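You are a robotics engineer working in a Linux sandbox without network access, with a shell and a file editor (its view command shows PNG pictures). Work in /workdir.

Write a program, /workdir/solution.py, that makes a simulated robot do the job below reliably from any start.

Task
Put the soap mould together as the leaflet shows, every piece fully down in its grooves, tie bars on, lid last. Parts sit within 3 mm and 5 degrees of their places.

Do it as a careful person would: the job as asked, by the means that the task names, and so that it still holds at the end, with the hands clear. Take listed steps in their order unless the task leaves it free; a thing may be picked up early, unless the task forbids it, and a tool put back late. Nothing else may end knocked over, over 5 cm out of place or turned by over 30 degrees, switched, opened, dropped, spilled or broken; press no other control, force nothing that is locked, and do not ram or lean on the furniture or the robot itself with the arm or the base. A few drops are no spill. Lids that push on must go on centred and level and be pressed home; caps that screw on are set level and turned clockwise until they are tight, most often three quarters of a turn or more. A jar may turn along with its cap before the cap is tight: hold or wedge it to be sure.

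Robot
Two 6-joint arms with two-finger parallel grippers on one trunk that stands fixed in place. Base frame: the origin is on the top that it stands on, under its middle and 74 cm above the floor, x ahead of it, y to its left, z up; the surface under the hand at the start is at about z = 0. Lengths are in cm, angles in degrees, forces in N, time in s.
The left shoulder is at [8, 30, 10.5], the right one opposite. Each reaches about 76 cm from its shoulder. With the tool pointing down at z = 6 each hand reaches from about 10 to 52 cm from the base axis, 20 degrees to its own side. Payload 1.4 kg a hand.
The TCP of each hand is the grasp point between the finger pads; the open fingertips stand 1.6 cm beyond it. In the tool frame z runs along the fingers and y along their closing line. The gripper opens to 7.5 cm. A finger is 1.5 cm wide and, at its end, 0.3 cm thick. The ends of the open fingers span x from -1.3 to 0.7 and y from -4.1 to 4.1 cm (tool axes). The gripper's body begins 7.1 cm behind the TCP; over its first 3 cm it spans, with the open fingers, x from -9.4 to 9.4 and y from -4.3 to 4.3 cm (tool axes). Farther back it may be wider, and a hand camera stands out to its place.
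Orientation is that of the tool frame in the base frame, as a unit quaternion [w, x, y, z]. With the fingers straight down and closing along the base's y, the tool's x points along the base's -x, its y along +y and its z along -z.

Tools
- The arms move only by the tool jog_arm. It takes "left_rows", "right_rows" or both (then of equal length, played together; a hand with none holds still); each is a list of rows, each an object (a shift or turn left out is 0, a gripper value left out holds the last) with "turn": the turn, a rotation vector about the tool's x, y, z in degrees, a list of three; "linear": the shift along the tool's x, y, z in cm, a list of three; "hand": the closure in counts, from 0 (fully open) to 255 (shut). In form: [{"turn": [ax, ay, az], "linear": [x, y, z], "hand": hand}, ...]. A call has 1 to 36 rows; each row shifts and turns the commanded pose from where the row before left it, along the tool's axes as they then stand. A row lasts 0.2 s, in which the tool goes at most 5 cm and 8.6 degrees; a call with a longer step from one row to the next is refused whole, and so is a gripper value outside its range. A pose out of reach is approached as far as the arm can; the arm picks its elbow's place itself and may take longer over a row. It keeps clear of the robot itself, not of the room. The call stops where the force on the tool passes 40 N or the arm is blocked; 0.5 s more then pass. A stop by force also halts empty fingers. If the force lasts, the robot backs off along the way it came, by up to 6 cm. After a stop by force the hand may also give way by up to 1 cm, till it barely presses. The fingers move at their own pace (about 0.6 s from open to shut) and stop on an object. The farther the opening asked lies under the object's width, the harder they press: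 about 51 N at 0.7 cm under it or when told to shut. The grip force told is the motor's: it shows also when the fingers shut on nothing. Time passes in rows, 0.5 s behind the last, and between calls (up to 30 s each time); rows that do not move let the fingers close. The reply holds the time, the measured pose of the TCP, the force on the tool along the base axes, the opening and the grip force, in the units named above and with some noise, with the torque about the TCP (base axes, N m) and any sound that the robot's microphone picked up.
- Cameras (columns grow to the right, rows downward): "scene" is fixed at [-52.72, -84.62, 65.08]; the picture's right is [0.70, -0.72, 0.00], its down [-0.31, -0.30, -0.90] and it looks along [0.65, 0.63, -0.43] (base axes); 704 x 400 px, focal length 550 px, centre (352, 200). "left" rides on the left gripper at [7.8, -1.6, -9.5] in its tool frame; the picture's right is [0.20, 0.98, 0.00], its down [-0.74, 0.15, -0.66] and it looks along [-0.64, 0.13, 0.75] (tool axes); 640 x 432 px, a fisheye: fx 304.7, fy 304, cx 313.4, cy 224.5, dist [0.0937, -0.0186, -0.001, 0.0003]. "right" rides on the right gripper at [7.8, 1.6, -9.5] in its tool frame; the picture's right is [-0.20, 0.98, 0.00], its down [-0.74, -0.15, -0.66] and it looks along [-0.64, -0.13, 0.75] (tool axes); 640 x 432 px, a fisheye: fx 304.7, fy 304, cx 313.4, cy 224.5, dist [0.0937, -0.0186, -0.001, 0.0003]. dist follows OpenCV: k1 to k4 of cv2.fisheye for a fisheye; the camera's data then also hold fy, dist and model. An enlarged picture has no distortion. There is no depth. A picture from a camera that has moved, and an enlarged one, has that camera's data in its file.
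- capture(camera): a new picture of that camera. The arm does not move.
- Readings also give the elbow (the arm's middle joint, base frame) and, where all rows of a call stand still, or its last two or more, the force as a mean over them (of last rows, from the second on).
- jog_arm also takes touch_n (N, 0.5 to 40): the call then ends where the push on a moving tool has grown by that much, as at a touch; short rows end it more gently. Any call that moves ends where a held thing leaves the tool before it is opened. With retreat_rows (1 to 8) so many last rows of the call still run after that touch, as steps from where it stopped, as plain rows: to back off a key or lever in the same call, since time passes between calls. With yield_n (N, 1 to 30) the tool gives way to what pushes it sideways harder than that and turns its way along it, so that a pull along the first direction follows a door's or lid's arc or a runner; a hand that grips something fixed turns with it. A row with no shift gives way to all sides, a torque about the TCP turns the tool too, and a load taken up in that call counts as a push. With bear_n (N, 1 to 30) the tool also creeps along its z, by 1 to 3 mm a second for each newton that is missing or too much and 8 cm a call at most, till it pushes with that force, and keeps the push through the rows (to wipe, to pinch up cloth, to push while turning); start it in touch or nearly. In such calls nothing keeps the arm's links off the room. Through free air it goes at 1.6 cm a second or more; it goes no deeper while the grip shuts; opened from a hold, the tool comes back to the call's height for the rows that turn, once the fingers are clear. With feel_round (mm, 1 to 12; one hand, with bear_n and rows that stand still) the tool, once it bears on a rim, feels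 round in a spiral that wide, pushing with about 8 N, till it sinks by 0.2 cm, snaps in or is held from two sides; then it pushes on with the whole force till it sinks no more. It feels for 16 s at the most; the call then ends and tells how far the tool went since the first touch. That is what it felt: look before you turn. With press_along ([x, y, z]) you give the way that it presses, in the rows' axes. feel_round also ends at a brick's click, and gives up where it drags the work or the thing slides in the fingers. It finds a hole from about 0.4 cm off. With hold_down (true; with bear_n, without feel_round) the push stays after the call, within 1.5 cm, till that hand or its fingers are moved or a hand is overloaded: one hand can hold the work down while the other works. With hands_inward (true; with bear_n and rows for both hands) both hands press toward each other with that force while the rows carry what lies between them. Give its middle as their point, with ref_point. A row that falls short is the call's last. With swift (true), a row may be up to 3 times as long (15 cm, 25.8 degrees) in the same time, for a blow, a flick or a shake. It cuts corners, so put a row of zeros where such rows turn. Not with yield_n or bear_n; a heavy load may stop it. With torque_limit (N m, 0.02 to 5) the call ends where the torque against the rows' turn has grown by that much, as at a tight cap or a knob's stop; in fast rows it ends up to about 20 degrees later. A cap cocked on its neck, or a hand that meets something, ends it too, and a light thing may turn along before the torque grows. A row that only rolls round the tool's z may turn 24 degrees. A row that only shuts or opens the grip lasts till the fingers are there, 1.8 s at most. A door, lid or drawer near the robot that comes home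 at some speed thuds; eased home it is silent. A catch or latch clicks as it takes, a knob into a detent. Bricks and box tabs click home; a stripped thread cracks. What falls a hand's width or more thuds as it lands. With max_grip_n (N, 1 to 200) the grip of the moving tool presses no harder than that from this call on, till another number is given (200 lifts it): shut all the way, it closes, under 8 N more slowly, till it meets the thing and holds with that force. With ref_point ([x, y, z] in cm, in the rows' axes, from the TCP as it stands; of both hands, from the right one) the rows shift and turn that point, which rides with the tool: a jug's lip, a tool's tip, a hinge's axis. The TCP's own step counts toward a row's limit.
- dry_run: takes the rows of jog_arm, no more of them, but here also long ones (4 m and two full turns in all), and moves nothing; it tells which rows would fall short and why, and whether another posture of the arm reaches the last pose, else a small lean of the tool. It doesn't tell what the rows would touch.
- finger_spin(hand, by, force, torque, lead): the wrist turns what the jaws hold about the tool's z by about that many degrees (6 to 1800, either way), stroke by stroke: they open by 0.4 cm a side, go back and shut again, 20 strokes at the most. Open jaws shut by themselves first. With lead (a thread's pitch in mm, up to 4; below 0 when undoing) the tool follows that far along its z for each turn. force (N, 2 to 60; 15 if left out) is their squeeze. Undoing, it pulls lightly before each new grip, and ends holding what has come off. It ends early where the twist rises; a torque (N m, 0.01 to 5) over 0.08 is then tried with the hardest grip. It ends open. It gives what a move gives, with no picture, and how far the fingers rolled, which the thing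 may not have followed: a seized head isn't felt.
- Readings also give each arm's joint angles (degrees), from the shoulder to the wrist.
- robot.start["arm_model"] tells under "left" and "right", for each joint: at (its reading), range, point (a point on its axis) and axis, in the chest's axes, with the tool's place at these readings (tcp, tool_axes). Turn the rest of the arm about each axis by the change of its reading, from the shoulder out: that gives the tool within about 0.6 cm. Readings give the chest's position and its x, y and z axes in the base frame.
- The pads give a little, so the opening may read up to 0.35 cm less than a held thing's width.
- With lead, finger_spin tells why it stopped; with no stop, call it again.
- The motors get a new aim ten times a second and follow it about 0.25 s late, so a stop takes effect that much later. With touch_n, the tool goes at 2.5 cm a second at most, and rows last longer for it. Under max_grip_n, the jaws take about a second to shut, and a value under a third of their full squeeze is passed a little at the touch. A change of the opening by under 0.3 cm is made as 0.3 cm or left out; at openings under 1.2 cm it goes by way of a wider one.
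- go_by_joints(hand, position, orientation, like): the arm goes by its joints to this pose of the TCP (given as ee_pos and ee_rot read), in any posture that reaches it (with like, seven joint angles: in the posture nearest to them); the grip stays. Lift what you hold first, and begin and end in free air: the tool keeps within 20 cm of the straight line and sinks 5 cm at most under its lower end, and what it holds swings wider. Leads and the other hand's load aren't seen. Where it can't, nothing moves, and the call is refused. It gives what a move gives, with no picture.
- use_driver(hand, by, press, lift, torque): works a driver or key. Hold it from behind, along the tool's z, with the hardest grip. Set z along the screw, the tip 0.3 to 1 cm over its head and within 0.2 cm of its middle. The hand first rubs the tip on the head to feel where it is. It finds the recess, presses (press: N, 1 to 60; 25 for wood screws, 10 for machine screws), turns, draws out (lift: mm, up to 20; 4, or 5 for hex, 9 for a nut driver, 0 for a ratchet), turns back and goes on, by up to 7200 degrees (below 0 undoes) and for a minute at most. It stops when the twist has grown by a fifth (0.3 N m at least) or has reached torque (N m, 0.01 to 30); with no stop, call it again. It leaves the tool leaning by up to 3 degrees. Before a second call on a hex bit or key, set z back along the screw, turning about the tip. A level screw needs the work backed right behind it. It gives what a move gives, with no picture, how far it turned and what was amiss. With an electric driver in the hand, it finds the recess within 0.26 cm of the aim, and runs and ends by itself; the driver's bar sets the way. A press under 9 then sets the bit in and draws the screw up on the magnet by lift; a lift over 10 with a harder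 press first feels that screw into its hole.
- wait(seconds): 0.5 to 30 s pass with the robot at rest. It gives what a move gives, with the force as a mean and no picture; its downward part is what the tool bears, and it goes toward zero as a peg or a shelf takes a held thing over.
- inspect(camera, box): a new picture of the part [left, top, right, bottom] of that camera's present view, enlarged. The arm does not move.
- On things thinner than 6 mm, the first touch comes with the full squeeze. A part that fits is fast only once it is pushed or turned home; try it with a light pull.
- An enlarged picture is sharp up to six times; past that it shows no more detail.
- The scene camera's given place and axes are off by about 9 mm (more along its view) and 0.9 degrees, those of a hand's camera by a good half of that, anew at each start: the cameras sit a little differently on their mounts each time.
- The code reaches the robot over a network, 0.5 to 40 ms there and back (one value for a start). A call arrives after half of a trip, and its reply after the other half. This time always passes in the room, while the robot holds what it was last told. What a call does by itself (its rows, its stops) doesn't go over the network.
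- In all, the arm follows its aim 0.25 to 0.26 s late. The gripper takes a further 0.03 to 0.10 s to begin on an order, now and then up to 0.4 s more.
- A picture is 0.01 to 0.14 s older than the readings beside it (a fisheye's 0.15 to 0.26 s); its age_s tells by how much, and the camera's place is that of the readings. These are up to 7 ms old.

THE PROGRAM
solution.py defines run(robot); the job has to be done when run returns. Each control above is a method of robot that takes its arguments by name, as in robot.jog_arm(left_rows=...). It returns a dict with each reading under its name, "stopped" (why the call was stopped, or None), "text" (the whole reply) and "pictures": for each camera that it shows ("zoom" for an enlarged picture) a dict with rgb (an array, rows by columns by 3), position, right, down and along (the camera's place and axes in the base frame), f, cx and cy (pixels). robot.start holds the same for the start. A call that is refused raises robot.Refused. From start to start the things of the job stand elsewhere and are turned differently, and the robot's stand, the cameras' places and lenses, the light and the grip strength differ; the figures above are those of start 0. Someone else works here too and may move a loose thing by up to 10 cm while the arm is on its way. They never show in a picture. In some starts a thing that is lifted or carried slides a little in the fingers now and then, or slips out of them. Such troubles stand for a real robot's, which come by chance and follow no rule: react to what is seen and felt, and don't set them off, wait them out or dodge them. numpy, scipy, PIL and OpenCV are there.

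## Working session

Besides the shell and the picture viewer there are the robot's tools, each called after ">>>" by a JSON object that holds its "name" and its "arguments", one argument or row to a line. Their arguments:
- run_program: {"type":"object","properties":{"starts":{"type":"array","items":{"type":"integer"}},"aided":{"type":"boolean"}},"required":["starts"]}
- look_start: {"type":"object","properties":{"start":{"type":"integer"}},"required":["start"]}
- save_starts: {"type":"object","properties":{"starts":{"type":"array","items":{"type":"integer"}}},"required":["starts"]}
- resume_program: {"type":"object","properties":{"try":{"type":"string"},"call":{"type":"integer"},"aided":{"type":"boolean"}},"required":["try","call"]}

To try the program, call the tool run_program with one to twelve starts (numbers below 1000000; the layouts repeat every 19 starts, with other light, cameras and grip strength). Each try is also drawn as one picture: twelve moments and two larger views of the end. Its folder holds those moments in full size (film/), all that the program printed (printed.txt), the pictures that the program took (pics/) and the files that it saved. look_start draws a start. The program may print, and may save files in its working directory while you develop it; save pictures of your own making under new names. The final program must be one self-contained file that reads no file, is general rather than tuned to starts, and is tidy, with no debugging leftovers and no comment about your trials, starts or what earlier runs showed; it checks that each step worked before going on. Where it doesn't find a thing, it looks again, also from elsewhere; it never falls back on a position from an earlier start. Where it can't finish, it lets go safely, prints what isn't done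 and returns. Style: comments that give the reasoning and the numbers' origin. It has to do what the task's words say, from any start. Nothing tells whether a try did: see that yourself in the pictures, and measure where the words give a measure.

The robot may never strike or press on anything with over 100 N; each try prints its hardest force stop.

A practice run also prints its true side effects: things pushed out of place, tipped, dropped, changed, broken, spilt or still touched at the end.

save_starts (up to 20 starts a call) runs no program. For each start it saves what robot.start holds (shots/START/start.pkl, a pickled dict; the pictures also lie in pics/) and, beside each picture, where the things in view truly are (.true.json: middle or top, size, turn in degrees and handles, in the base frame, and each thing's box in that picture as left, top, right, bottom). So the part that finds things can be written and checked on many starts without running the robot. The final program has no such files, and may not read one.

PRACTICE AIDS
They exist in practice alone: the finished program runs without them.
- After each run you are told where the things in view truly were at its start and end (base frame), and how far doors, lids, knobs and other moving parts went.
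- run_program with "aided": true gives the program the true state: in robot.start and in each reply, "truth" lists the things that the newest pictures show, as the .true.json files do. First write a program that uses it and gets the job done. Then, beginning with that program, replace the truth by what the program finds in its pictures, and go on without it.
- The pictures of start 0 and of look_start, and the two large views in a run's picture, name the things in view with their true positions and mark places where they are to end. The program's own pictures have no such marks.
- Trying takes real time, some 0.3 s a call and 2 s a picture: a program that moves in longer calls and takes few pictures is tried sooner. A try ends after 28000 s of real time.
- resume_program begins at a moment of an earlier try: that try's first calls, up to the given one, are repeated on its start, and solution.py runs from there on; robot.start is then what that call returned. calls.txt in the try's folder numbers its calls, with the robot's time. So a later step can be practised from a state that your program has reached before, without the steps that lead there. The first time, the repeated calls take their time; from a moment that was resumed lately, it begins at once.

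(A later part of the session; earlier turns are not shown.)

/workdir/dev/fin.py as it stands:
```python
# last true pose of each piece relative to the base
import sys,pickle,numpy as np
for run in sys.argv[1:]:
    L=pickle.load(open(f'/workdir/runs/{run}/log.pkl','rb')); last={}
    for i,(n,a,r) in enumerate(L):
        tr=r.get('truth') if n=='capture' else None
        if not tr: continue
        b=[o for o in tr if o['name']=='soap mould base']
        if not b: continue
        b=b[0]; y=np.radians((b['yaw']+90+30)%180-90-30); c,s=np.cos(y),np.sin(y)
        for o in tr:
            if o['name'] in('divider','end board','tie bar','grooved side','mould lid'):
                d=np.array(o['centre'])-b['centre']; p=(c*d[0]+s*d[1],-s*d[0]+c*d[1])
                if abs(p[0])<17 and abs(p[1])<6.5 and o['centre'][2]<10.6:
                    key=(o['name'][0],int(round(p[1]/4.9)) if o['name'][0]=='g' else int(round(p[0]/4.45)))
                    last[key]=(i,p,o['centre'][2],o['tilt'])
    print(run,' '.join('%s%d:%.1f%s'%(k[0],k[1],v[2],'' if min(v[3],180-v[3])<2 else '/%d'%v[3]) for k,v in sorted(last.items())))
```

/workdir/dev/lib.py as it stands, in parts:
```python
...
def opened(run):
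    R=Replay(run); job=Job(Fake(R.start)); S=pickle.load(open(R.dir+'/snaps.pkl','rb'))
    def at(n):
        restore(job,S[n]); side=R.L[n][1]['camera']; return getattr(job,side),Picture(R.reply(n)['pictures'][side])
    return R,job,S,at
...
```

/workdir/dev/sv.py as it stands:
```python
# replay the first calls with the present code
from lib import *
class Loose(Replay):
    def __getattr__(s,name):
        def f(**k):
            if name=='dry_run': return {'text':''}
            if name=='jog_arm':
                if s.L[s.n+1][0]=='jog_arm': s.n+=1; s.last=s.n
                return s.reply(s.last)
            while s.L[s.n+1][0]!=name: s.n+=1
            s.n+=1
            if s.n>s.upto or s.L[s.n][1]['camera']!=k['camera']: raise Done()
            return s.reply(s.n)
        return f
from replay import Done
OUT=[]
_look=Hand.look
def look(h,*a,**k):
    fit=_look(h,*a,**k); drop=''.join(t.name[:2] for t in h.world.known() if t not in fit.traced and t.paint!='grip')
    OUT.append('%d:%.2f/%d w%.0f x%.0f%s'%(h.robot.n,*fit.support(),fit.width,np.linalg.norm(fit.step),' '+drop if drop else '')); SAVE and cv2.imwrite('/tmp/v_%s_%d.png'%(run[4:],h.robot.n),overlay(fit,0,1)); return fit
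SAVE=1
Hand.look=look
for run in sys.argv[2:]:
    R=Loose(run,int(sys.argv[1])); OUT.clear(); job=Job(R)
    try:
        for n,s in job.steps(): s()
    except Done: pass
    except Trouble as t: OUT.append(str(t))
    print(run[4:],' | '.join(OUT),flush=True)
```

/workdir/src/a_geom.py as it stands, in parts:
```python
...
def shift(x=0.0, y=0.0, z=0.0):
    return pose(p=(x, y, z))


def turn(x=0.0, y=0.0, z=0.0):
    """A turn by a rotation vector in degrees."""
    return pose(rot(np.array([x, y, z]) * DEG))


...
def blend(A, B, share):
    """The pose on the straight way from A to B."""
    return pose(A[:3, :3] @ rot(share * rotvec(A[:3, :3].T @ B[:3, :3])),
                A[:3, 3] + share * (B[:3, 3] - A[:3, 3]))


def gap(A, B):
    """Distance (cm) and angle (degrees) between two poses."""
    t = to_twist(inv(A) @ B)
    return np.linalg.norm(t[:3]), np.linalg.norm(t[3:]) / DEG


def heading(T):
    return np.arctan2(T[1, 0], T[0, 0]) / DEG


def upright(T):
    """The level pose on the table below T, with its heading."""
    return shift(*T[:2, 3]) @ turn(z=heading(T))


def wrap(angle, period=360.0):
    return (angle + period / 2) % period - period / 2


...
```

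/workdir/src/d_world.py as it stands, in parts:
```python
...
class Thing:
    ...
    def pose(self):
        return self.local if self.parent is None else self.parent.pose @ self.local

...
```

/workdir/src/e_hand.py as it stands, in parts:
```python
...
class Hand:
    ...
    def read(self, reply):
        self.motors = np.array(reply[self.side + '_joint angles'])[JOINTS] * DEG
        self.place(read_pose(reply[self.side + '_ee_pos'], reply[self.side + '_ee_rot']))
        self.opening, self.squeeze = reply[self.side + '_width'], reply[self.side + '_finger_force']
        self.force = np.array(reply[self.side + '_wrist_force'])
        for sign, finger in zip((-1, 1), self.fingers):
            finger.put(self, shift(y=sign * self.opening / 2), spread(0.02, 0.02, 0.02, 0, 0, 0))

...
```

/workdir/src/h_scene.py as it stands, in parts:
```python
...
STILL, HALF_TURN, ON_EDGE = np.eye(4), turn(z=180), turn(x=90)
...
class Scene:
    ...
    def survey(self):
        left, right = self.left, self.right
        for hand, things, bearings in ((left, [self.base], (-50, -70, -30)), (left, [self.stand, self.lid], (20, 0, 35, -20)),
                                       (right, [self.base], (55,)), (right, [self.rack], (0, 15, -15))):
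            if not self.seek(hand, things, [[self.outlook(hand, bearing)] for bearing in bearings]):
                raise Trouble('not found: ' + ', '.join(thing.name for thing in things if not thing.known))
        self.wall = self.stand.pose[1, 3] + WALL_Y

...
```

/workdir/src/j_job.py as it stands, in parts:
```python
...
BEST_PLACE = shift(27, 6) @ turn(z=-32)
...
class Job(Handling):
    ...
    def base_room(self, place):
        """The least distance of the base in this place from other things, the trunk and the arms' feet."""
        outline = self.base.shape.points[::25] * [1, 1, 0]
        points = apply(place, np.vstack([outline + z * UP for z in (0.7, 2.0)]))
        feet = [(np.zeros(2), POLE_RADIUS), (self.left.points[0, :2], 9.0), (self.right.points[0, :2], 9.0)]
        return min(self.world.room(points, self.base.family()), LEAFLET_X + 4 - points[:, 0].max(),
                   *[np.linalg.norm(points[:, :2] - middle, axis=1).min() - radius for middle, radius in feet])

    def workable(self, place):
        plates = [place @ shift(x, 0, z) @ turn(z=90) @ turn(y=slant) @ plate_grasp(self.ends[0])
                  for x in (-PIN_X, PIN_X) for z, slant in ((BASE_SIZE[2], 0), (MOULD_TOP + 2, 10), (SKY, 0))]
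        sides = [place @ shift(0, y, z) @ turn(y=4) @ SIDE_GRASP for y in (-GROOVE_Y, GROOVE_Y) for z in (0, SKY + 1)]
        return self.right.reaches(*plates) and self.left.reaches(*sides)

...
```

>>> {"name": "run_program", "arguments": {
  "starts": [105,114,115,116,117,118,123,125,126,128,129,130],
  "aided": true
}}

```text
start 105: the program ran to its end; ended at 813 s after 610 calls; force stops 0; side effects: none; picture: runs/037_start105/film.png
truly, at the start (base frame, cm): soap mould base middle [29.4, -0.7, 1.3], turned -173.0 degrees; grooved side middle [41.0, 49.8, 6.0], turned -6.0 degrees; grooved side middle [40.4, 44.3, 6.0], turned 174.0 degrees; mould lid middle [36.8, 27.8, 3.4], turned -128.0 degrees; end board middle [50.5, -26.5, 4.4], turned 0.0 degrees; end board middle [45.9, -26.5, 4.4], turned 0.0 degrees; divider middle [41.3, -26.5, 4.2], turned 0.0 degrees; divider middle [36.7, -26.5, 4.2], turned 0.0 degrees; divider middle [32.1, -26.5, 4.2], turned 0.0 degrees; divider middle [27.5, -26.5, 4.2], turned 0.0 degrees; divider middle [22.9, -26.5, 4.2], turned 0.0 degrees; tie bar middle [15.4, -36.9, 0.8], turned -178.0 degrees; tie bar middle [39.9, -41.8, 2.2], turned -158.0 degrees; soap mould dividers board middle [36.5, -31.5, 1.5], turned -90.0 degrees; soap mould sides board middle [39.9, 39.9, 1.5], turned -96.0 degrees; leaflet middle [64.5, 2.0, 13.3], turned -90.0 degrees
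truly, at the end (base frame, cm): soap mould base middle [28.5, 4.1, 1.3], turned 146.0 degrees; grooved side middle [31.3, 8.1, 5.8], turned -34.0 degrees; grooved side middle [25.7, 0.0, 5.8], turned 146.0 degrees; mould lid middle [28.4, 4.0, 10.2], turned 146.0 degrees; tie bar middle [41.2, -4.4, 9.4], turned -34.0 degrees; tie bar middle [15.8, 12.7, 9.4], turned -35.0 degrees; soap mould dividers board middle [36.5, -31.5, 1.5], turned -90.0 degrees; soap mould sides board middle [39.9, 39.9, 1.5], turned -96.0 degrees
FIND 164 171 rack False lean 0 
FIND 460 466 tie bar False lean -0 err [ 0.02  0.   -0.08] tilt 0/180
SLID 502 tie bar [-0.4   0.24  0.6   1.21  4.88 -1.33]
The soap mould is put together.
B(28,4,-33) s+32 s+33 e++40 e++58 d++45 d++39 d++48 d++38 d++38 t+38 t-+73

start 114: the program ran to its end; ended at 833 s after 732 calls; force stops 0; side effects: none; picture: runs/037_start114/film.png
truly, at the start (base frame, cm): soap mould base middle [33.1, 6.2, 1.3], turned 141.0 degrees; grooved side middle [34.9, 52.3, 6.0], turned 1.0 degrees; grooved side middle [35.0, 46.8, 6.0], turned -179.0 degrees; mould lid middle [35.2, 36.5, 3.4], turned 1.0 degrees; end board middle [50.5, -21.5, 4.4], turned 0.0 degrees; end board middle [45.9, -21.5, 4.4], turned 0.0 degrees; divider middle [41.3, -21.5, 4.2], turned 0.0 degrees; divider middle [36.7, -21.5, 4.2], turned 0.0 degrees; divider middle [32.1, -21.5, 4.2], turned 0.0 degrees; divider middle [27.5, -21.5, 4.2], turned 0.0 degrees; divider middle [22.9, -21.5, 4.2], turned 0.0 degrees; tie bar middle [19.4, -37.0, 2.2], turned -121.0 degrees; tie bar middle [25.5, -29.8, 2.2], turned -95.0 degrees; soap mould dividers board middle [36.5, -26.5, 1.5], turned -90.0 degrees; soap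 mould sides board middle [35.1, 42.3, 1.5], turned -89.0 degrees; leaflet middle [64.5, 7.0, 13.3], turned -90.0 degrees
truly, at the end (base frame, cm): soap mould base middle [30.8, 5.9, 1.3], turned 151.0 degrees; grooved side middle [33.2, 10.2, 5.8], turned -29.0 degrees; grooved side middle [28.3, 1.6, 5.8], turned 151.0 degrees; mould lid middle [30.7, 5.9, 10.2], turned -29.0 degrees; tie bar middle [44.2, -1.6, 9.4], turned -30.0 degrees; tie bar middle [17.4, 13.3, 9.4], turned -30.0 degrees; soap mould sides board middle [35.1, 42.3, 1.5], turned -89.0 degrees; soap mould dividers board middle [36.5, -26.5, 1.5], turned -90.0 degrees
FIND 479 485 tie bar False lean -0 err [ 0.01  0.03 -0.02] tilt 0/0
PUT_BACK 621
The soap mould is put together.
B(28,5,-30) s+37 s+41 e++47 e++45 d++59 d++44 d++47 d++57 d++33 t+35 t+191

start 115: the program ran to its end; ended at 802 s after 616 calls; force stops 0; side effects: none; picture: runs/037_start115/film.png
truly, at the start (base frame, cm): soap mould base middle [29.2, 5.2, 1.3], turned 22.0 degrees; grooved side middle [41.6, 53.4, 6.0], turned 5.0 degrees; grooved side middle [42.1, 47.9, 6.0], turned -175.0 degrees; mould lid middle [43.1, 37.6, 3.4], turned 5.0 degrees; end board middle [50.2, -21.7, 4.4], turned 3.0 degrees; end board middle [45.6, -22.0, 4.4], turned 3.0 degrees; divider middle [41.0, -22.2, 4.2], turned 3.0 degrees; divider middle [36.4, -22.5, 4.2], turned 3.0 degrees; divider middle [31.8, -22.8, 4.2], turned 3.0 degrees; divider middle [27.2, -23.0, 4.2], turned 3.0 degrees; divider middle [22.6, -23.3, 4.2], turned 3.0 degrees; tie bar middle [33.4, -36.3, 2.2], turned -153.0 degrees; tie bar middle [51.5, -36.2, 2.2], turned -39.0 degrees; soap mould dividers board middle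 [36.5, -27.5, 1.5], turned -87.0 degrees; soap mould sides board middle [42.5, 43.4, 1.5], turned -85.0 degrees; leaflet middle [64.5, 7.0, 13.3], turned -90.0 degrees
truly, at the end (base frame, cm): soap mould base middle [27.2, 5.4, 1.3], turned -33.0 degrees; grooved side middle [30.0, 9.5, 5.8], turned -33.0 degrees; grooved side middle [24.4, 1.2, 5.8], turned 147.0 degrees; mould lid middle [27.1, 5.4, 10.2], turned -33.0 degrees; end board middle [15.9, 12.8, 5.6], turned -34.0 degrees; tie bar middle [14.4, 13.8, 9.4], turned -34.0 degrees; tie bar middle [39.9, -3.0, 9.4], turned -34.0 degrees; soap mould dividers board middle [36.5, -27.5, 1.5], turned -87.0 degrees; soap mould sides board middle [42.5, 43.4, 1.5], turned -85.0 degrees
SLID 92 side [ 0.08 -0.01 -0.47  0.1  -0.64 -0.06]
SLID 124 end board [-0.54  0.01  0.05 -0.46  1.67 -0.79]
SLID 337 divider [ 0.24 -0.01 -0.41 -0.01 -2.23  0.03]
The soap mould is put together.
B(28,5,-33) s+28 s+28 e--++77 e++44 d++47 d++41 d++63 d++48 d++48 t+42 t+35

start 116: the program ran to its end; ended at 836 s after 602 calls; force stops 0; side effects: none; picture: runs/037_start116/film.png
truly, at the start (base frame, cm): soap mould base middle [32.5, 2.8, 1.3], turned 157.0 degrees; grooved side middle [34.3, 46.0, 6.0], turned 3.0 degrees; grooved side middle [34.6, 40.6, 6.0], turned -177.0 degrees; mould lid middle [35.2, 30.3, 3.4], turned 3.0 degrees; end board middle [50.5, -26.5, 4.4], turned 0.0 degrees; end board middle [45.9, -26.5, 4.4], turned 0.0 degrees; divider middle [41.3, -26.5, 4.2], turned 0.0 degrees; divider middle [36.7, -26.5, 4.2], turned 0.0 degrees; divider middle [32.1, -26.5, 4.2], turned 0.0 degrees; divider middle [27.5, -26.5, 4.2], turned 0.0 degrees; divider middle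 [22.9, -26.5, 4.2], turned 0.0 degrees; tie bar middle [22.1, -41.6, 2.2], turned -13.0 degrees; tie bar middle [55.9, -32.4, 1.1], turned 91.0 degrees; soap mould dividers board middle [36.5, -31.5, 1.5], turned -90.0 degrees; soap mould sides board middle [34.9, 36.1, 1.5], turned -87.0 degrees; leaflet middle [64.5, 2.0, 13.3], turned -90.0 degrees
truly, at the end (base frame, cm): soap mould base middle [29.1, 6.1, 1.3], turned 157.0 degrees; grooved side middle [31.0, 10.7, 5.8], turned -23.0 degrees; grooved side middle [27.1, 1.5, 5.8], turned 157.0 degrees; mould lid middle [29.0, 6.0, 10.2], turned -22.0 degrees; tie bar middle [15.0, 11.9, 9.4], turned 157.0 degrees; tie bar middle [43.2, 0.2, 9.4], turned -23.0 degrees; soap mould dividers board middle [36.5, -31.5, 1.5], turned -90.0 degrees; soap mould sides board middle [34.9, 36.1, 1.5], turned -87.0 degrees
SLID 80 side [ 0.05 -0.03 -0.69 -0.22 -0.18  0.12]
SLID 280 divider [ 0.2   0.01 -0.38  0.47 -2.35  0.08]
SLID 283 divider [ 0.19  0.01 -0.44 -0.2  -3.15  0.13]
FIND 477 483 tie bar False lean 90 err [ 0.03  0.06 -0.02] tilt 90/90
PUT_BACK 498
FIND 506 513 tie bar False lean 1 err [ 0.03 -0.03 -0.04] tilt 1/0
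The soap mould is put together.
B(28,6,-23) s+29 s+47 e++57 e++48 d++48 d++37 d++40 d++50 d++41 t+41 t+74

start 117: the program ran to its end; ended at 716 s after 573 calls; force stops 0; side effects: none; picture: runs/037_start117/film.png
truly, at the start (base frame, cm): soap mould base middle [25.8, 6.7, 1.3], turned -31.0 degrees; grooved side middle [39.3, 54.1, 6.0], turned 8.0 degrees; grooved side middle [40.1, 48.6, 6.0], turned -172.0 degrees; mould lid middle [40.3, 37.6, 3.4], turned -1.0 degrees; end board middle [50.0, -20.7, 4.4], turned 1.0 degrees; end board middle [45.4, -20.8, 4.4], turned 1.0 degrees; divider middle [40.8, -20.9, 4.2], turned 1.0 degrees; divider middle [36.2, -21.0, 4.2], turned 1.0 degrees; divider middle [31.6, -21.1, 4.2], turned 1.0 degrees; divider middle [27.0, -21.2, 4.2], turned 1.0 degrees; divider middle [22.4, -21.3, 4.2], turned 1.0 degrees; tie bar middle [26.2, -38.3, 2.0], turned 41.0 degrees; tie bar middle [42.1, -35.5, 2.2], turned -120.0 degrees; soap mould dividers board middle [36.1, -26.0, 1.5], turned -89.0 degrees; soap mould sides board middle [40.7, 44.2, 1.5], turned -82.0 degrees; leaflet middle [64.5, 7.0, 13.3], turned -90.0 degrees
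truly, at the end (base frame, cm): soap mould base middle [25.8, 6.7, 1.3], turned -31.0 degrees; grooved side middle [28.3, 10.9, 5.8], turned -31.0 degrees; grooved side middle [23.2, 2.5, 5.8], turned 149.0 degrees; mould lid middle [25.7, 6.6, 10.2], turned -31.0 degrees; tie bar middle [12.6, 14.6, 9.4], turned 149.0 degrees; tie bar middle [38.8, -1.2, 9.4], turned -31.0 degrees; soap mould dividers board middle [36.1, -26.0, 1.5], turned -89.0 degrees; soap mould sides board middle [40.7, 44.2, 1.5], turned -82.0 degrees
SLID 62 side [ 0.04 -0.03 -1.42 -0.37 -1.23  0.17]
SLID 458 tie bar [ 0.03  0.03 -0.47 -0.11 -0.82 -0.55]
The soap mould is put together.
B(26,6,-32) s+40 s+30 e++47 e++44 d++45 d++44 d++39 d++48 d++53 t+38 t+35

start 118: the program ran to its end; ended at 786 s after 591 calls; force stops 0; side effects: none; picture: runs/037_start118/film.png
truly, at the start (base frame, cm): soap mould base middle [30.3, 7.3, 1.3], turned -172.0 degrees; grooved side middle [40.7, 49.6, 6.0], turned -7.0 degrees; grooved side middle [40.1, 44.2, 6.0], turned 173.0 degrees; mould lid middle [38.9, 33.9, 3.4], turned -7.0 degrees; end board middle [50.5, -26.5, 4.4], turned 0.0 degrees; end board middle [45.9, -26.5, 4.4], turned 0.0 degrees; divider middle [41.3, -26.5, 4.2], turned 0.0 degrees; divider middle [36.7, -26.5, 4.2], turned 0.0 degrees; divider middle [32.1, -26.5, 4.2], turned 0.0 degrees; divider middle [27.5, -26.5, 4.2], turned 0.0 degrees; divider middle [22.9, -26.5, 4.2], turned 0.0 degrees; tie bar middle [24.7, -36.0, 2.2], turned 103.0 degrees; tie bar middle [21.4, -42.3, 2.2], turned 95.0 degrees; soap mould dividers board middle [36.5, -31.5, 1.5], turned -90.0 degrees; soap mould sides board middle [39.6, 39.7, 1.5], turned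 -97.0 degrees; leaflet middle [64.5, 2.0, 13.3], turned -90.0 degrees
truly, at the end (base frame, cm): soap mould base middle [27.5, 6.1, 1.3], turned 147.0 degrees; grooved side middle [30.2, 10.2, 5.8], turned -33.0 degrees; grooved side middle [24.7, 1.9, 5.8], turned 147.0 degrees; mould lid middle [27.5, 6.0, 10.2], turned -33.0 degrees; tie bar middle [40.2, -2.2, 9.4], turned 147.0 degrees; tie bar middle [14.6, 14.4, 9.4], turned 147.0 degrees; soap mould dividers board middle [36.5, -31.5, 1.5], turned -90.0 degrees; soap mould sides board middle [39.6, 39.7, 1.5], turned -96.0 degrees
SLID 383 divider [ 0.2  -0.02 -0.48 -0.18 -2.91  0.12]
The soap mould is put together.
B(28,6,-33) s+38 s+43 e++46 e++41 d++49 d++48 d++55 d++39 d++40 t+38 t+47

start 123: the program ran to its end; ended at 819 s after 580 calls; force stops 0; side effects: none; picture: runs/037_start123/film.png
truly, at the start (base frame, cm): soap mould base middle [25.7, 0.8, 1.3], turned 14.0 degrees; grooved side middle [37.4, 43.2, 6.0], turned -2.0 degrees; grooved side middle [37.2, 37.7, 6.0], turned 178.0 degrees; mould lid middle [36.5, 25.1, 3.4], turned 178.0 degrees; end board middle [50.5, -31.5, 4.4], turned 0.0 degrees; end board middle [45.9, -31.5, 4.4], turned 0.0 degrees; divider middle [41.3, -31.5, 4.2], turned 0.0 degrees; divider middle [36.7, -31.5, 4.2], turned 0.0 degrees; divider middle [32.1, -31.5, 4.2], turned 0.0 degrees; divider middle [27.5, -31.5, 4.2], turned 0.0 degrees; divider middle [22.9, -31.5, 4.2], turned 0.0 degrees; tie bar middle [28.6, -47.0, 2.2], turned -80.0 degrees; tie bar middle [53.3, -47.5, 2.2], turned 89.0 degrees; soap mould sides board middle [37.0, 33.2, 1.5], turned -92.0 degrees; soap mould dividers board middle [36.5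, -36.5, 1.5], turned -90.0 degrees; leaflet middle [64.3, -2.7, 13.3], turned -89.0 degrees
truly, at the end (base frame, cm): soap mould base middle [26.9, 4.4, 1.3], turned -29.0 degrees; grooved side middle [29.3, 8.8, 5.8], turned -29.0 degrees; grooved side middle [24.4, 0.1, 5.8], turned 151.0 degrees; mould lid middle [26.9, 4.3, 10.2], turned 151.0 degrees; tie bar middle [13.5, 11.9, 9.4], turned -30.0 degrees; tie bar middle [40.2, -2.9, 9.4], turned 150.0 degrees; soap mould sides board middle [37.0, 33.2, 1.5], turned -92.0 degrees; soap mould dividers board middle [36.5, -36.5, 1.5], turned -90.0 degrees
SLID 57 side [-0.11 -0.01 -0.45  0.07  0.57  0.1 ]
FIND 428 435 tie bar False lean 0 err [-0.03  0.01 -0.04] tilt 0/0
SLID 547 lid [-0.12 -0.27 -0.39 -0.12 -0.47  0.79]
The soap mould is put together.
B(26,4,-30) s+34 s+33 e++35 e++41 d++44 d++58 d++43 d++42 d++40 t+56 t+54

start 125: the program ran to its end; ended at 733 s after 563 calls; force stops 0; side effects: none; picture: runs/037_start125/film.png
truly, at the start (base frame, cm): soap mould base middle [31.8, 2.3, 1.3], turned 163.0 degrees; grooved side middle [33.7, 51.5, 6.0], turned 5.0 degrees; grooved side middle [34.2, 46.0, 6.0], turned -175.0 degrees; mould lid middle [38.1, 27.2, 3.0], turned 178.0 degrees; end board middle [50.5, -21.5, 4.4], turned 0.0 degrees; end board middle [45.9, -21.5, 4.4], turned 0.0 degrees; divider middle [41.3, -21.5, 4.2], turned 0.0 degrees; divider middle [36.7, -21.5, 4.2], turned 0.0 degrees; divider middle [32.1, -21.5, 4.2], turned 0.0 degrees; divider middle [27.5, -21.5, 4.2], turned 0.0 degrees; divider middle [22.9, -21.5, 4.2], turned 0.0 degrees; tie bar middle [43.7, -31.0, 2.2], turned -78.0 degrees; tie bar middle [37.3, -36.8, 2.2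], turned -88.0 degrees; soap mould dividers board middle [36.5, -26.5, 1.5], turned -90.0 degrees; soap mould sides board middle [34.5, 41.5, 1.5], turned -85.0 degrees; leaflet middle [64.5, 7.0, 13.3], turned -90.0 degrees
truly, at the end (base frame, cm): soap mould base middle [29.2, 6.3, 1.3], turned 147.0 degrees; grooved side middle [31.9, 10.4, 5.8], turned -33.0 degrees; grooved side middle [26.4, 2.2, 5.8], turned 147.0 degrees; mould lid middle [29.2, 6.3, 10.2], turned 147.0 degrees; tie bar middle [42.0, -2.1, 9.4], turned -34.0 degrees; tie bar middle [16.4, 14.7, 9.4], turned -34.0 degrees; soap mould sides board middle [34.5, 41.5, 1.5], turned -85.0 degrees; soap mould dividers board middle [36.5, -26.5, 1.5], turned -90.0 degrees
The soap mould is put together.
B(28,5,-35) s+33 s+34 e++40 e++40 d++57 d++42 d++37 d++56 d++49 t+33 t+33

start 126: the program ran to its end; ended at 749 s after 579 calls; force stops 0; side effects: none; picture: runs/037_start126/film.png
truly, at the start (base frame, cm): soap mould base middle [29.4, 7.3, 1.3], turned -27.0 degrees; grooved side middle [35.3, 53.9, 6.0], turned 5.0 degrees; grooved side middle [35.8, 48.5, 6.0], turned -175.0 degrees; mould lid middle [36.8, 38.2, 3.4], turned 5.0 degrees; end board middle [49.8, -20.3, 4.4], turned -5.0 degrees; end board middle [45.2, -19.9, 4.4], turned -5.0 degrees; divider middle [40.6, -19.5, 4.2], turned -5.0 degrees; divider middle [36.0, -19.1, 4.2], turned -5.0 degrees; divider middle [31.5, -18.7, 4.2], turned -5.0 degrees; divider middle [26.9, -18.3, 4.2], turned -5.0 degrees; divider middle [22.3, -18.0, 4.2], turned -5.0 degrees; tie bar middle [20.3, -31.4, 2.2], turned -176.0 degrees; tie bar middle [51.0, -31.9, 2.2], turned -75.0 degrees; soap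 mould dividers board middle [35.4, -24.1, 1.5], turned -95.0 degrees; soap mould sides board middle [36.2, 44.0, 1.5], turned -85.0 degrees; leaflet middle [64.5, 7.0, 13.3], turned -90.0 degrees
truly, at the end (base frame, cm): soap mould base middle [26.9, 6.1, 1.3], turned -32.0 degrees; grooved side middle [29.5, 10.4, 5.8], turned -32.0 degrees; grooved side middle [24.3, 1.9, 5.8], turned 148.0 degrees; mould lid middle [26.9, 6.1, 10.2], turned -32.0 degrees; tie bar middle [13.8, 14.2, 9.4], turned -32.0 degrees; tie bar middle [39.9, -1.8, 9.4], turned -32.0 degrees; soap mould sides board middle [36.2, 44.0, 1.5], turned -85.0 degrees; soap mould dividers board middle [35.4, -24.1, 1.5], turned -95.0 degrees
The soap mould is put together.
B(28,6,-32) s+40 s+42 e++42 e++43 d++49 d++40 d++47 d++48 d++43 t+37 t+35

start 128: the program ran to its end; ended at 783 s after 590 calls; force stops 0; side effects: none; picture: runs/037_start128/film.png
truly, at the start (base frame, cm): soap mould base middle [27.3, 7.2, 1.3], turned 15.0 degrees; grooved side middle [35.1, 52.9, 6.0], turned -2.0 degrees; grooved side middle [34.9, 47.4, 6.0], turned 178.0 degrees; mould lid middle [34.6, 37.1, 3.4], turned -2.0 degrees; end board middle [50.5, -21.5, 4.4], turned 0.0 degrees; end board middle [45.9, -21.5, 4.4], turned 0.0 degrees; divider middle [41.3, -21.5, 4.2], turned 0.0 degrees; divider middle [36.7, -21.5, 4.2], turned 0.0 degrees; divider middle [32.1, -21.5, 4.2], turned 0.0 degrees; divider middle [27.5, -21.5, 4.2], turned 0.0 degrees; divider middle [22.9, -21.5, 4.2], turned 0.0 degrees; tie bar middle [22.7, -36.7, 2.2], turned 121.0 degrees; tie bar middle [51.0, -37.3, 2.2], turned 153.0 degrees; soap mould dividers board middle [36.5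, -26.5, 1.5], turned -90.0 degrees; soap mould sides board middle [34.8, 42.9, 1.5], turned -92.0 degrees; leaflet middle [64.5, 7.0, 13.3], turned -90.0 degrees
truly, at the end (base frame, cm): soap mould base middle [29.7, 6.6, 1.3], turned -30.0 degrees; grooved side middle [32.2, 10.9, 5.8], turned -30.0 degrees; grooved side middle [27.1, 2.3, 5.8], turned 150.0 degrees; mould lid middle [29.6, 6.5, 10.2], turned -30.0 degrees; tie bar middle [16.4, 14.2, 9.4], turned 149.0 degrees; tie bar middle [42.9, -1.1, 9.4], turned 149.0 degrees; soap mould sides board middle [34.8, 42.9, 1.5], turned -92.0 degrees; soap mould dividers board middle [36.5, -26.5, 1.5], turned -90.0 degrees
SLID 175 end board [ 0.4  -0.02  0.05  0.26 -0.9  -0.16]
SLID 326 divider [ 0.19 -0.01 -0.62 -0.14 -3.15 -0.02]
The soap mould is put together.
B(28,6,-31) s+35 s+39 e++43 e++56 d++40 d++50 d++37 d++46 d++38 t+43 t+41

start 129: the program ran to its end; ended at 42 s after 18 calls; force stops 0; side effects: none; picture: runs/037_start129/film.png
truly, at the start (base frame, cm): soap mould base middle [31.4, 11.6, 1.3], turned -82.0 degrees; grooved side middle [35.6, 58.8, 6.0], turned 2.0 degrees; grooved side middle [35.8, 53.3, 6.0], turned -178.0 degrees; mould lid middle [36.1, 43.0, 3.4], turned 2.0 degrees; end board middle [50.5, -17.3, 4.4], turned 1.0 degrees; end board middle [45.9, -17.3, 4.4], turned 1.0 degrees; divider middle [41.3, -17.4, 4.2], turned 1.0 degrees; divider middle [36.7, -17.5, 4.2], turned 1.0 degrees; divider middle [32.1, -17.5, 4.2], turned 1.0 degrees; divider middle [27.5, -17.6, 4.2], turned 1.0 degrees; divider middle [22.9, -17.7, 4.2], turned 1.0 degrees; tie bar middle [20.5, -31.3, 2.2], turned 37.0 degrees; tie bar middle [52.9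, -30.0, 2.2], turned 41.0 degrees; soap mould dividers board middle [36.6, -22.5, 1.5], turned -89.0 degrees; soap mould sides board middle [35.9, 48.8, 1.5], turned -88.0 degrees; leaflet middle [64.5, 12.0, 13.3], turned -90.0 degrees
truly, at the end (base frame, cm): soap mould base middle [31.4, 11.6, 1.3], turned -82.0 degrees; grooved side middle [35.6, 58.8, 6.0], turned 2.0 degrees; grooved side middle [35.8, 53.3, 6.0], turned -178.0 degrees; mould lid middle [36.1, 43.0, 3.4], turned 2.0 degrees; end board middle [50.5, -17.3, 4.4], turned 1.0 degrees; end board middle [45.9, -17.3, 4.4], turned 1.0 degrees; divider middle [41.3, -17.4, 4.2], turned 1.0 degrees; divider middle [36.7, -17.5, 4.2], turned 1.0 degrees; divider middle [32.1, -17.5, 4.2], turned 1.0 degrees; divider middle [27.5, -17.6, 4.2], turned 1.0 degrees; divider middle [22.9, -17.7, 4.2], turned 1.0 degrees; tie bar middle [20.5, -31.3, 2.2], turned 37.0 degrees; tie bar middle [52.9, -30.0, 2.2], turned 41.0 degrees; soap mould sides board middle [35.9, 48.8, 1.5], turned -88.0 degrees; soap mould dividers board middle [36.6, -22.5, 1.5], turned -89.0 degrees
Stopped, because the base could not be brought within reach of both arms. Not done: placing the base, side, side, clearing the left hand, end board, end board, divider, divider, divider, divider, divider, tie bar, tie bar, clearing the right hand, lid, clearing the left hand, clearing the right hand
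B(30,12,-80)

start 130: the program ran to its end; ended at 777 s after 573 calls; force stops 0; side effects: none; picture: runs/037_start130/film.png
truly, at the start (base frame, cm): soap mould base middle [27.0, 6.6, 1.3], turned -7.0 degrees; grooved side middle [32.8, 44.8, 6.0], turned 10.0 degrees; grooved side middle [33.8, 39.4, 6.0], turned -170.0 degrees; mould lid middle [35.6, 29.2, 3.4], turned 10.0 degrees; end board middle [51.8, -32.9, 4.4], turned -2.0 degrees; end board middle [47.2, -32.8, 4.4], turned -2.0 degrees; divider middle [42.6, -32.7, 4.2], turned -2.0 degrees; divider middle [38.0, -32.5, 4.2], turned -2.0 degrees; divider middle [33.4, -32.4, 4.2], turned -2.0 degrees; divider middle [28.8, -32.3, 4.2], turned -2.0 degrees; divider middle [24.2, -32.2, 4.2], turned -2.0 degrees; tie bar middle [23.9, -42.2, 2.2], turned 110.0 degrees; tie bar middle [50.5, -45.4, 2.2], turned 5.0 degrees; soap mould sides board middle [34.6, 34.9, 1.5], turned -80.0 degrees; soap mould dividers board middle [37.7, -37.5, 1.5], turned -92.0 degrees; leaflet middle [64.5, -3.0, 13.3], turned -90.0 degrees
truly, at the end (base frame, cm): soap mould base middle [27.8, 1.9, 1.3], turned -34.0 degrees; grooved side middle [30.5, 6.1, 5.8], turned -34.0 degrees; grooved side middle [25.0, -2.2, 5.8], turned 146.0 degrees; mould lid middle [27.8, 1.9, 10.2], turned -33.0 degrees; tie bar middle [15.0, 10.4, 9.4], turned 146.0 degrees; tie bar middle [40.5, -6.5, 9.4], turned 146.0 degrees; soap mould sides board middle [34.6, 34.9, 1.5], turned -80.0 degrees; soap mould dividers board middle [37.6, -37.5, 1.5], turned -92.0 degrees
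The soap mould is put together.
B(28,3,-32) s+30 s+27 e++53 e++56 d++49 d++45 d++42 d++46 d++39 t+45 t+38
```

```bash
cd /workdir/dev && OMP_NUM_THREADS=1 python3 fin.py 037_start{105,114,115,116,117,118,123,125,126,128,130}; cat ../runs/037_start129/note.txt | head -30; cat > /tmp/t.py <<'E'
import sys; sys.path.insert(0,'/workdir/dev')
from lib import *
for run in ('037_start129','026_start15'):
    R,job,S,at=opened(run)
    n=max(k for k in S if k<=11); at(n)
    for t in (job.base,job.stand,job.rack,job.lid): print(t.name,t.known and (np.round(t.pose[:3,3],1),round(heading(t.pose))))
    now=upright(job.base.pose)
    if abs(wrap(heading(now)-heading(BEST_PLACE)))>90: now=now@HALF_TURN
    print('room',job.base_room(now),'workable',job.workable(now))
    print([round(job.base_room(blend(now,BEST_PLACE,k/8)),1) for k in range(9)])
E
OMP_NUM_THREADS=1 python3 /tmp/t.py
```

```text
037_start105 d-2:5.4 d-1:5.4 d0:5.4 d1:5.4 d2:5.4 e-3:5.6 e3:5.6 g-1:5.8 g1:5.8 m0:10.2 t-3:9.4 t3:9.4
037_start114 d-2:5.4 d-1:5.4 d0:5.4 d1:5.4 d2:5.4 e-3:5.6 e3:5.6 g-1:5.8 g1:5.8 m0:10.2 t-3:9.4 t3:9.4
037_start115 d-2:5.4 d-1:5.4 d0:5.4 d1:5.4 d2:5.4 e-3:5.6 e3:5.6 g-1:5.8 g1:5.8 m0:10.2 t-3:9.4 t3:9.4
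037_start116 d-2:5.4 d-1:5.4 d0:5.4 d1:5.4 d2:5.4 e-3:5.6 e3:5.6 g-1:5.8 g1:5.8 m0:10.2 t-3:9.4 t3:9.4
037_start117 d-2:5.4 d-1:5.4 d0:5.4 d1:5.4 d2:5.4 e-3:5.6 e3:5.6 g-1:5.8 g1:5.8 m0:10.2 t-3:9.4 t3:9.4
037_start118 d-2:5.4 d-1:5.4 d0:5.4 d1:5.4 d2:5.4 e-3:5.6 e3:5.6 g-1:5.8 g1:5.8 m0:10.2 t-3:9.4 t3:9.4
037_start123 d-2:5.4 d-1:5.4 d0:5.4 d1:5.4 d2:5.4 e-3:5.6 e3:5.6 g-1:5.8 g1:5.8 m0:10.2 t-3:9.4 t3:9.4
037_start125 d-2:5.4 d-1:5.4 d0:5.4 d1:5.4 d2:5.4 e-3:5.6 e3:5.6 g-1:5.8 g1:5.8 m0:10.2 t-3:9.4 t3:9.4
037_start126 d-2:5.4 d-1:5.4 d0:5.4 d1:5.4 d2:5.4 e-3:5.6 e3:5.6 g-1:5.8 g1:5.8 m0:10.2 t-3:9.4 t3:9.4
037_start128 d-2:5.4 d-1:5.4 d0:5.4 d1:5.4 d2:5.4 e-3:5.6 e3:5.6 g-1:5.8 g1:5.8 m0:10.2 t-3:9.4 t3:9.4
037_start130 d-2:5.4 d-1:5.4 d0:5.4 d1:5.4 d2:5.4 e-3:5.6 e3:5.6 g-1:5.8 g1:5.8 m0:10.2 t-3:9.4 t3:9.4
===== finding the parts 0
     look 3 left 0.00 0 inn [ 0.01  0.01  0.01 -0.07  0.07  0.09] chi 0.0 
  discover 3 base True [30.79 11.83  0.  ] -84 [-0. -0.  1.]
     look 5 left 0.93 133 inn [-0.   -0.01 -0.01  0.07  0.1  -0.06] chi 1.9 
  discover 5 stand True [34.31 49.58 -0.  ] 4 [0. 0. 1.]
  discover 5 lid False
     look 7 left 0.91 808 inn [-0.15  0.02  0.29 -0.14  0.54 -0.15] chi 3.4 
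  discover 7 lid True [34.05 44.23  1.4 ] 4 [ 0. -0.  1.]
     look 10 right 0.91 248 inn [ 0.    0.27  0.08 -0.21  2.73 -2.43] chi 2.2 
     look 12 right 0.91 125 inn [-0.02  0.01 -0.02  0.05 -0.06  0.14] chi 0.9 
  discover 12 rack True [ 36.64 -21.71   0.  ] 3 [-0. -0.  1.]
  placed []
===== placing the base 12
Traceback (most recent call last):
  File "solution.py", line 2249, in f
    try: return step()
                ~~~~^^
  File "solution.py", line 1945, in bring_base
    raise Trouble('the base could not be brought within reach of both arms')
<run_path>.Trouble: the base could not be brought within reach of both arms

  placed []
  grip 14 (7.5,) 7.5 0.1
  grip 17 (7.5,) 7.5 0.1base (array([30.8, 12.6,  0. ]), -79)
stand (array([33.7, 49.9, -0. ]), 4)
rack False
lid (array([34. , 44.2,  1.4]), 4)
room 4.970455324953974 workable False
[np.float64(5.0), np.float64(3.1), np.float64(1.9), np.float64(1.7), np.float64(2.5), np.float64(3.4), np.float64(3.8), np.float64(3.7), np.float64(3.2)]
base (array([31.9,  9.6, -0. ]), -85)
stand (array([38.6, 46.5, -0. ]), -2)
rack False
lid (array([38.3, 40.5,  1.5]), -1)
room 5.407833834811608 workable False
[np.float64(5.4), np.float64(5.4), np.float64(4.2), np.float64(3.5), np.float64(3.7), np.float64(4.4), np.float64(4.5), np.float64(4.1), np.float64(3.2)]
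```

View /workdir/runs/037_start129/film.png

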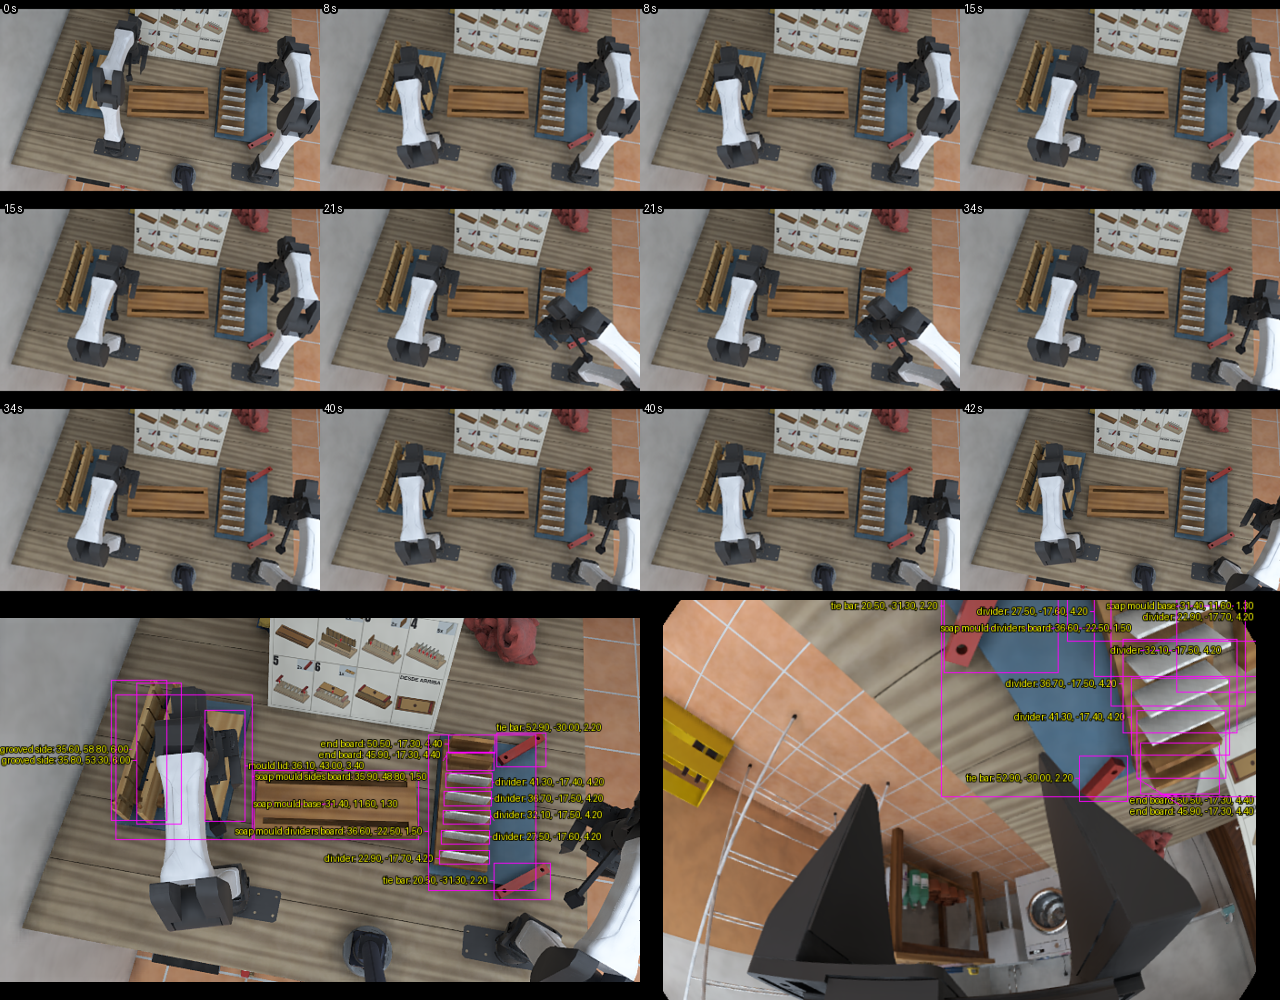

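```bash
cd /workdir/dev && cat > /tmp/t.py <<'E'
import sys; sys.path.insert(0,'/workdir/dev')
sys.argv=sys.argv[:1]+['12']
exec(open('/workdir/dev/sv.py').read().split('OUT=[]')[0])
for run in ('037_start129','026_start15','026_start18','026_start7','024_start5'):
    R=Loose(run,14); job=Job(R)
    try: job.survey()
    except Done: print('done')
    for t in (job.base,job.stand,job.rack,job.lid): print(t.name,t.known and (np.round(t.pose[:3,3],1),round(heading(t.pose))),end=' ')
    now=upright(job.base.pose)
    if abs(wrap(heading(now)-heading(BEST_PLACE)))>90: now=now@HALF_TURN
    print('\nroom',job.base_room(now),'workable',job.workable(now))
    print([float(round(job.base_room(blend(now,BEST_PLACE,k/8)),1)) for k in range(9)])
    places = [shift(x, y) @ BEST_PLACE @ turn(z=angle) for x in np.arange(-6, 7, 1.5) for y in np.arange(-9, 7, 1.5) for angle in range(-24, 45, 4)]
    cost=lambda p: gap(p,BEST_PLACE)[0]+gap(p,BEST_PLACE)[1]/3
    n=0
    for p in sorted(places,key=cost):
        r=job.base_room(p)
        if r>1.5 and job.workable(p):
            print('  ',np.round(p[:2,3],1),round(heading(p)),'cost %.1f room %.1f path %.1f'%(cost(p),r,min(job.base_room(blend(now,p,k/8)) for k in range(1,8)))); n+=1
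            if n>(14 if run[1]=='3' else 3): break
E
OMP_NUM_THREADS=1 python3 /tmp/t.py
```

```text
base (array([30.5, 12.4, -0. ]), -80) stand (array([33.9, 49.6,  0. ]), 4) rack (array([ 36.6, -21.7,   0. ]), 3) lid (array([34.1, 43.9,  1.4]), 3) 
room 3.555061424626315 workable False
[3.6, 2.4, 1.4, 0.6, 0.1, -0.3, -0.4, -0.3, -0.1]
   [27.  6.] -24 cost 2.7 room 1.6 path 0.3
   [27.   7.5] -28 cost 2.8 room 2.0 path 0.9
   [28.5  9. ] -32 cost 3.4 room 2.7 path 1.4
   [28.5  7.5] -28 cost 3.5 room 2.2 path 0.9
   [27.  6.] -20 cost 4.0 room 2.6 path 0.5
   [25.5  6. ] -24 cost 4.2 room 1.7 path 0.3
   [27.   7.5] -24 cost 4.2 room 2.0 path 1.1
   [28.5  6. ] -24 cost 4.2 room 1.6 path 0.2
   [30.  9.] -32 cost 4.2 room 2.8 path 1.5
   [27.  9.] -36 cost 4.3 room 1.8 path 1.0
   [28.5  9. ] -36 cost 4.7 room 2.1 path 1.3
   [28.5  9. ] -28 cost 4.7 room 2.3 path 1.4
   [30.   7.5] -28 cost 4.7 room 2.1 path 0.8
   [28.5  7.5] -24 cost 4.8 room 3.0 path 1.0
   [27.  6.] -16 cost 5.3 room 3.1 path 0.7
base (array([32.3, 10.4, -0. ]), -84) stand (array([38.4, 47.9, -0. ]), -1) rack (array([ 36. , -23.3,   0. ]), -2) lid (array([38.2, 41.9,  1.6]), -1) 
room 2.8323962184161715 workable False
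[2.8, 1.8, 1.0, 0.5, 0.3, 0.3, 0.5, 1.0, 1.7]
   [27.  6.] -32 cost 0.0 room 1.7 path 0.3
   [27.  6.] -28 cost 1.3 room 2.6 path 0.4
   [25.5  6. ] -32 cost 1.5 room 1.7 path 0.3
   [28.5  6. ] -32 cost 1.5 room 1.8 path 0.3
base (array([28.9, -0.9, -0. ]), 37) stand (array([38.8, 34.2,  0. ]), 7) rack (array([ 36.4, -36.1,   0. ]), 0) lid (array([39.6, 28.5,  1.3]), 8) 
room 4.8412384003825935 workable False
[4.8, 4.4, 3.7, 4.5, 4.5, 3.7, 2.9, 3.6, 1.8]
   [27.  6.] -32 cost 0.0 room 1.8 path 2.9
   [27.  6.] -28 cost 1.3 room 2.4 path 2.9
   [25.5  6. ] -32 cost 1.5 room 2.0 path 1.8
   [27.   4.5] -32 cost 1.5 room 2.4 path 2.7
done
base (array([28.4,  9. , -0. ]), -87) stand (array([33.9, 47.5, -0. ]), 7) rack False lid (array([34.6, 41.7,  1.4]), 7) 
room 5.156492850465495 workable False
[5.2, 3.4, 2.3, 2.1, 2.9, 3.7, 4.0, 3.8, 3.2]
   [27.  6.] -32 cost 0.0 room 3.2 path 2.1
   [27.  6.] -36 cost 1.3 room 3.6 path 2.1
   [27.  6.] -28 cost 1.3 room 3.1 path 2.2
   [25.5  6. ] -32 cost 1.5 room 2.2 path 1.8
base (array([20.9, -3. , -0. ]), -64) stand (array([34.9, 34.2,  0. ]), -8) rack (array([ 36.3, -36.5,   0. ]), 0) lid (array([34. , 28.5,  1.3]), -8) 
room 2.0443468462094216 workable True
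[2.0, 3.3, 4.7, 4.7, 4.1, 3.5, 3.1, 2.7, 2.4]
   [27.  6.] -32 cost 0.0 room 2.4 path 2.7
   [27.  6.] -28 cost 1.3 room 3.1 path 3.3
   [25.5  6. ] -32 cost 1.5 room 2.2 path 2.8
   [27.   4.5] -32 cost 1.5 room 3.9 path 3.1
```

```bash
cd /workdir/dev && cat > /tmp/t.py <<'E'
import sys; sys.path.insert(0,'/workdir/dev')
sys.argv=sys.argv[:1]+['12']
exec(open('/workdir/dev/sv.py').read().split('OUT=[]')[0])
for run in ('037_start129','026_start15'):
    R=Loose(run,14); job=Job(R)
    try: job.survey()
    except Done: print('done')
    now=upright(job.base.pose)
    if abs(wrap(heading(now)-heading(BEST_PLACE)))>90: now=now@HALF_TURN
    t0=time.time()
    for a in range(-84,-15,8):
        best=max(((job.base_room(shift(x,y)@turn(z=a)),x,y) for x in np.arange(21,37,1.5) for y in np.arange(0,18,1.5)))
        print(a,np.round(best,1),end=' | ')
    print(time.time()-t0)
    way=lambda A,B:min(job.base_room(blend(A,B,k/8)) for k in range(1,9))
    for goal in (shift(28.5,9)@turn(z=-32),shift(27,6)@turn(z=-20),shift(28.5,7.5)@turn(z=-24)):
        mid=blend(now,goal,.5)
        print(round(job.base_room(goal),1),round(way(now,goal),1),max((round(min(way(now,shift(x,y)@mid),way(shift(x,y)@mid,goal)),1),x,y) for x in (-3,-1.5,0,1.5,3) for y in (-3,-1.5,0,1.5,3)))
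E
OMP_NUM_THREADS=1 python3 /tmp/t.py
```

```text
-84 [ 4.8 34.5 13.5] | -76 [ 4.1 34.5 13.5] | -68 [ 3.8 34.5 13.5] | -60 [ 3.5 34.5 13.5] | -52 [ 2.9 33.  12. ] | -44 [ 3.3 31.5 12. ] | -36 [ 3.4 30.  10.5] | -28 [ 3.6 30.   9. ] | -20 [ 3.5 30.   7.5] | 2.714945077896118
2.7 1.4 (np.float64(2.5), 3, 1.5)
2.6 0.5 (np.float64(2.0), 3, 3)
3.0 1.0 (np.float64(2.3), 3, 3)
-84 [ 4.3 31.5 12. ] | -76 [ 3.9 31.5 12. ] | -68 [ 3.7 33.  12. ] | -60 [ 3.6 33.  12. ] | -52 [ 3.6 33.  12. ] | -44 [ 3.9 31.5 10.5] | -36 [ 4. 30.  9.] | -28 [ 3.8 30.   7.5] | -20 [ 4.3 28.5  6. ] | 2.70827579498291
2.7 1.7 (np.float64(2.7), 3, 3)
3.6 0.7 (np.float64(2.5), 3, 3)
3.0 1.2 (np.float64(2.7), 3, 3)
```

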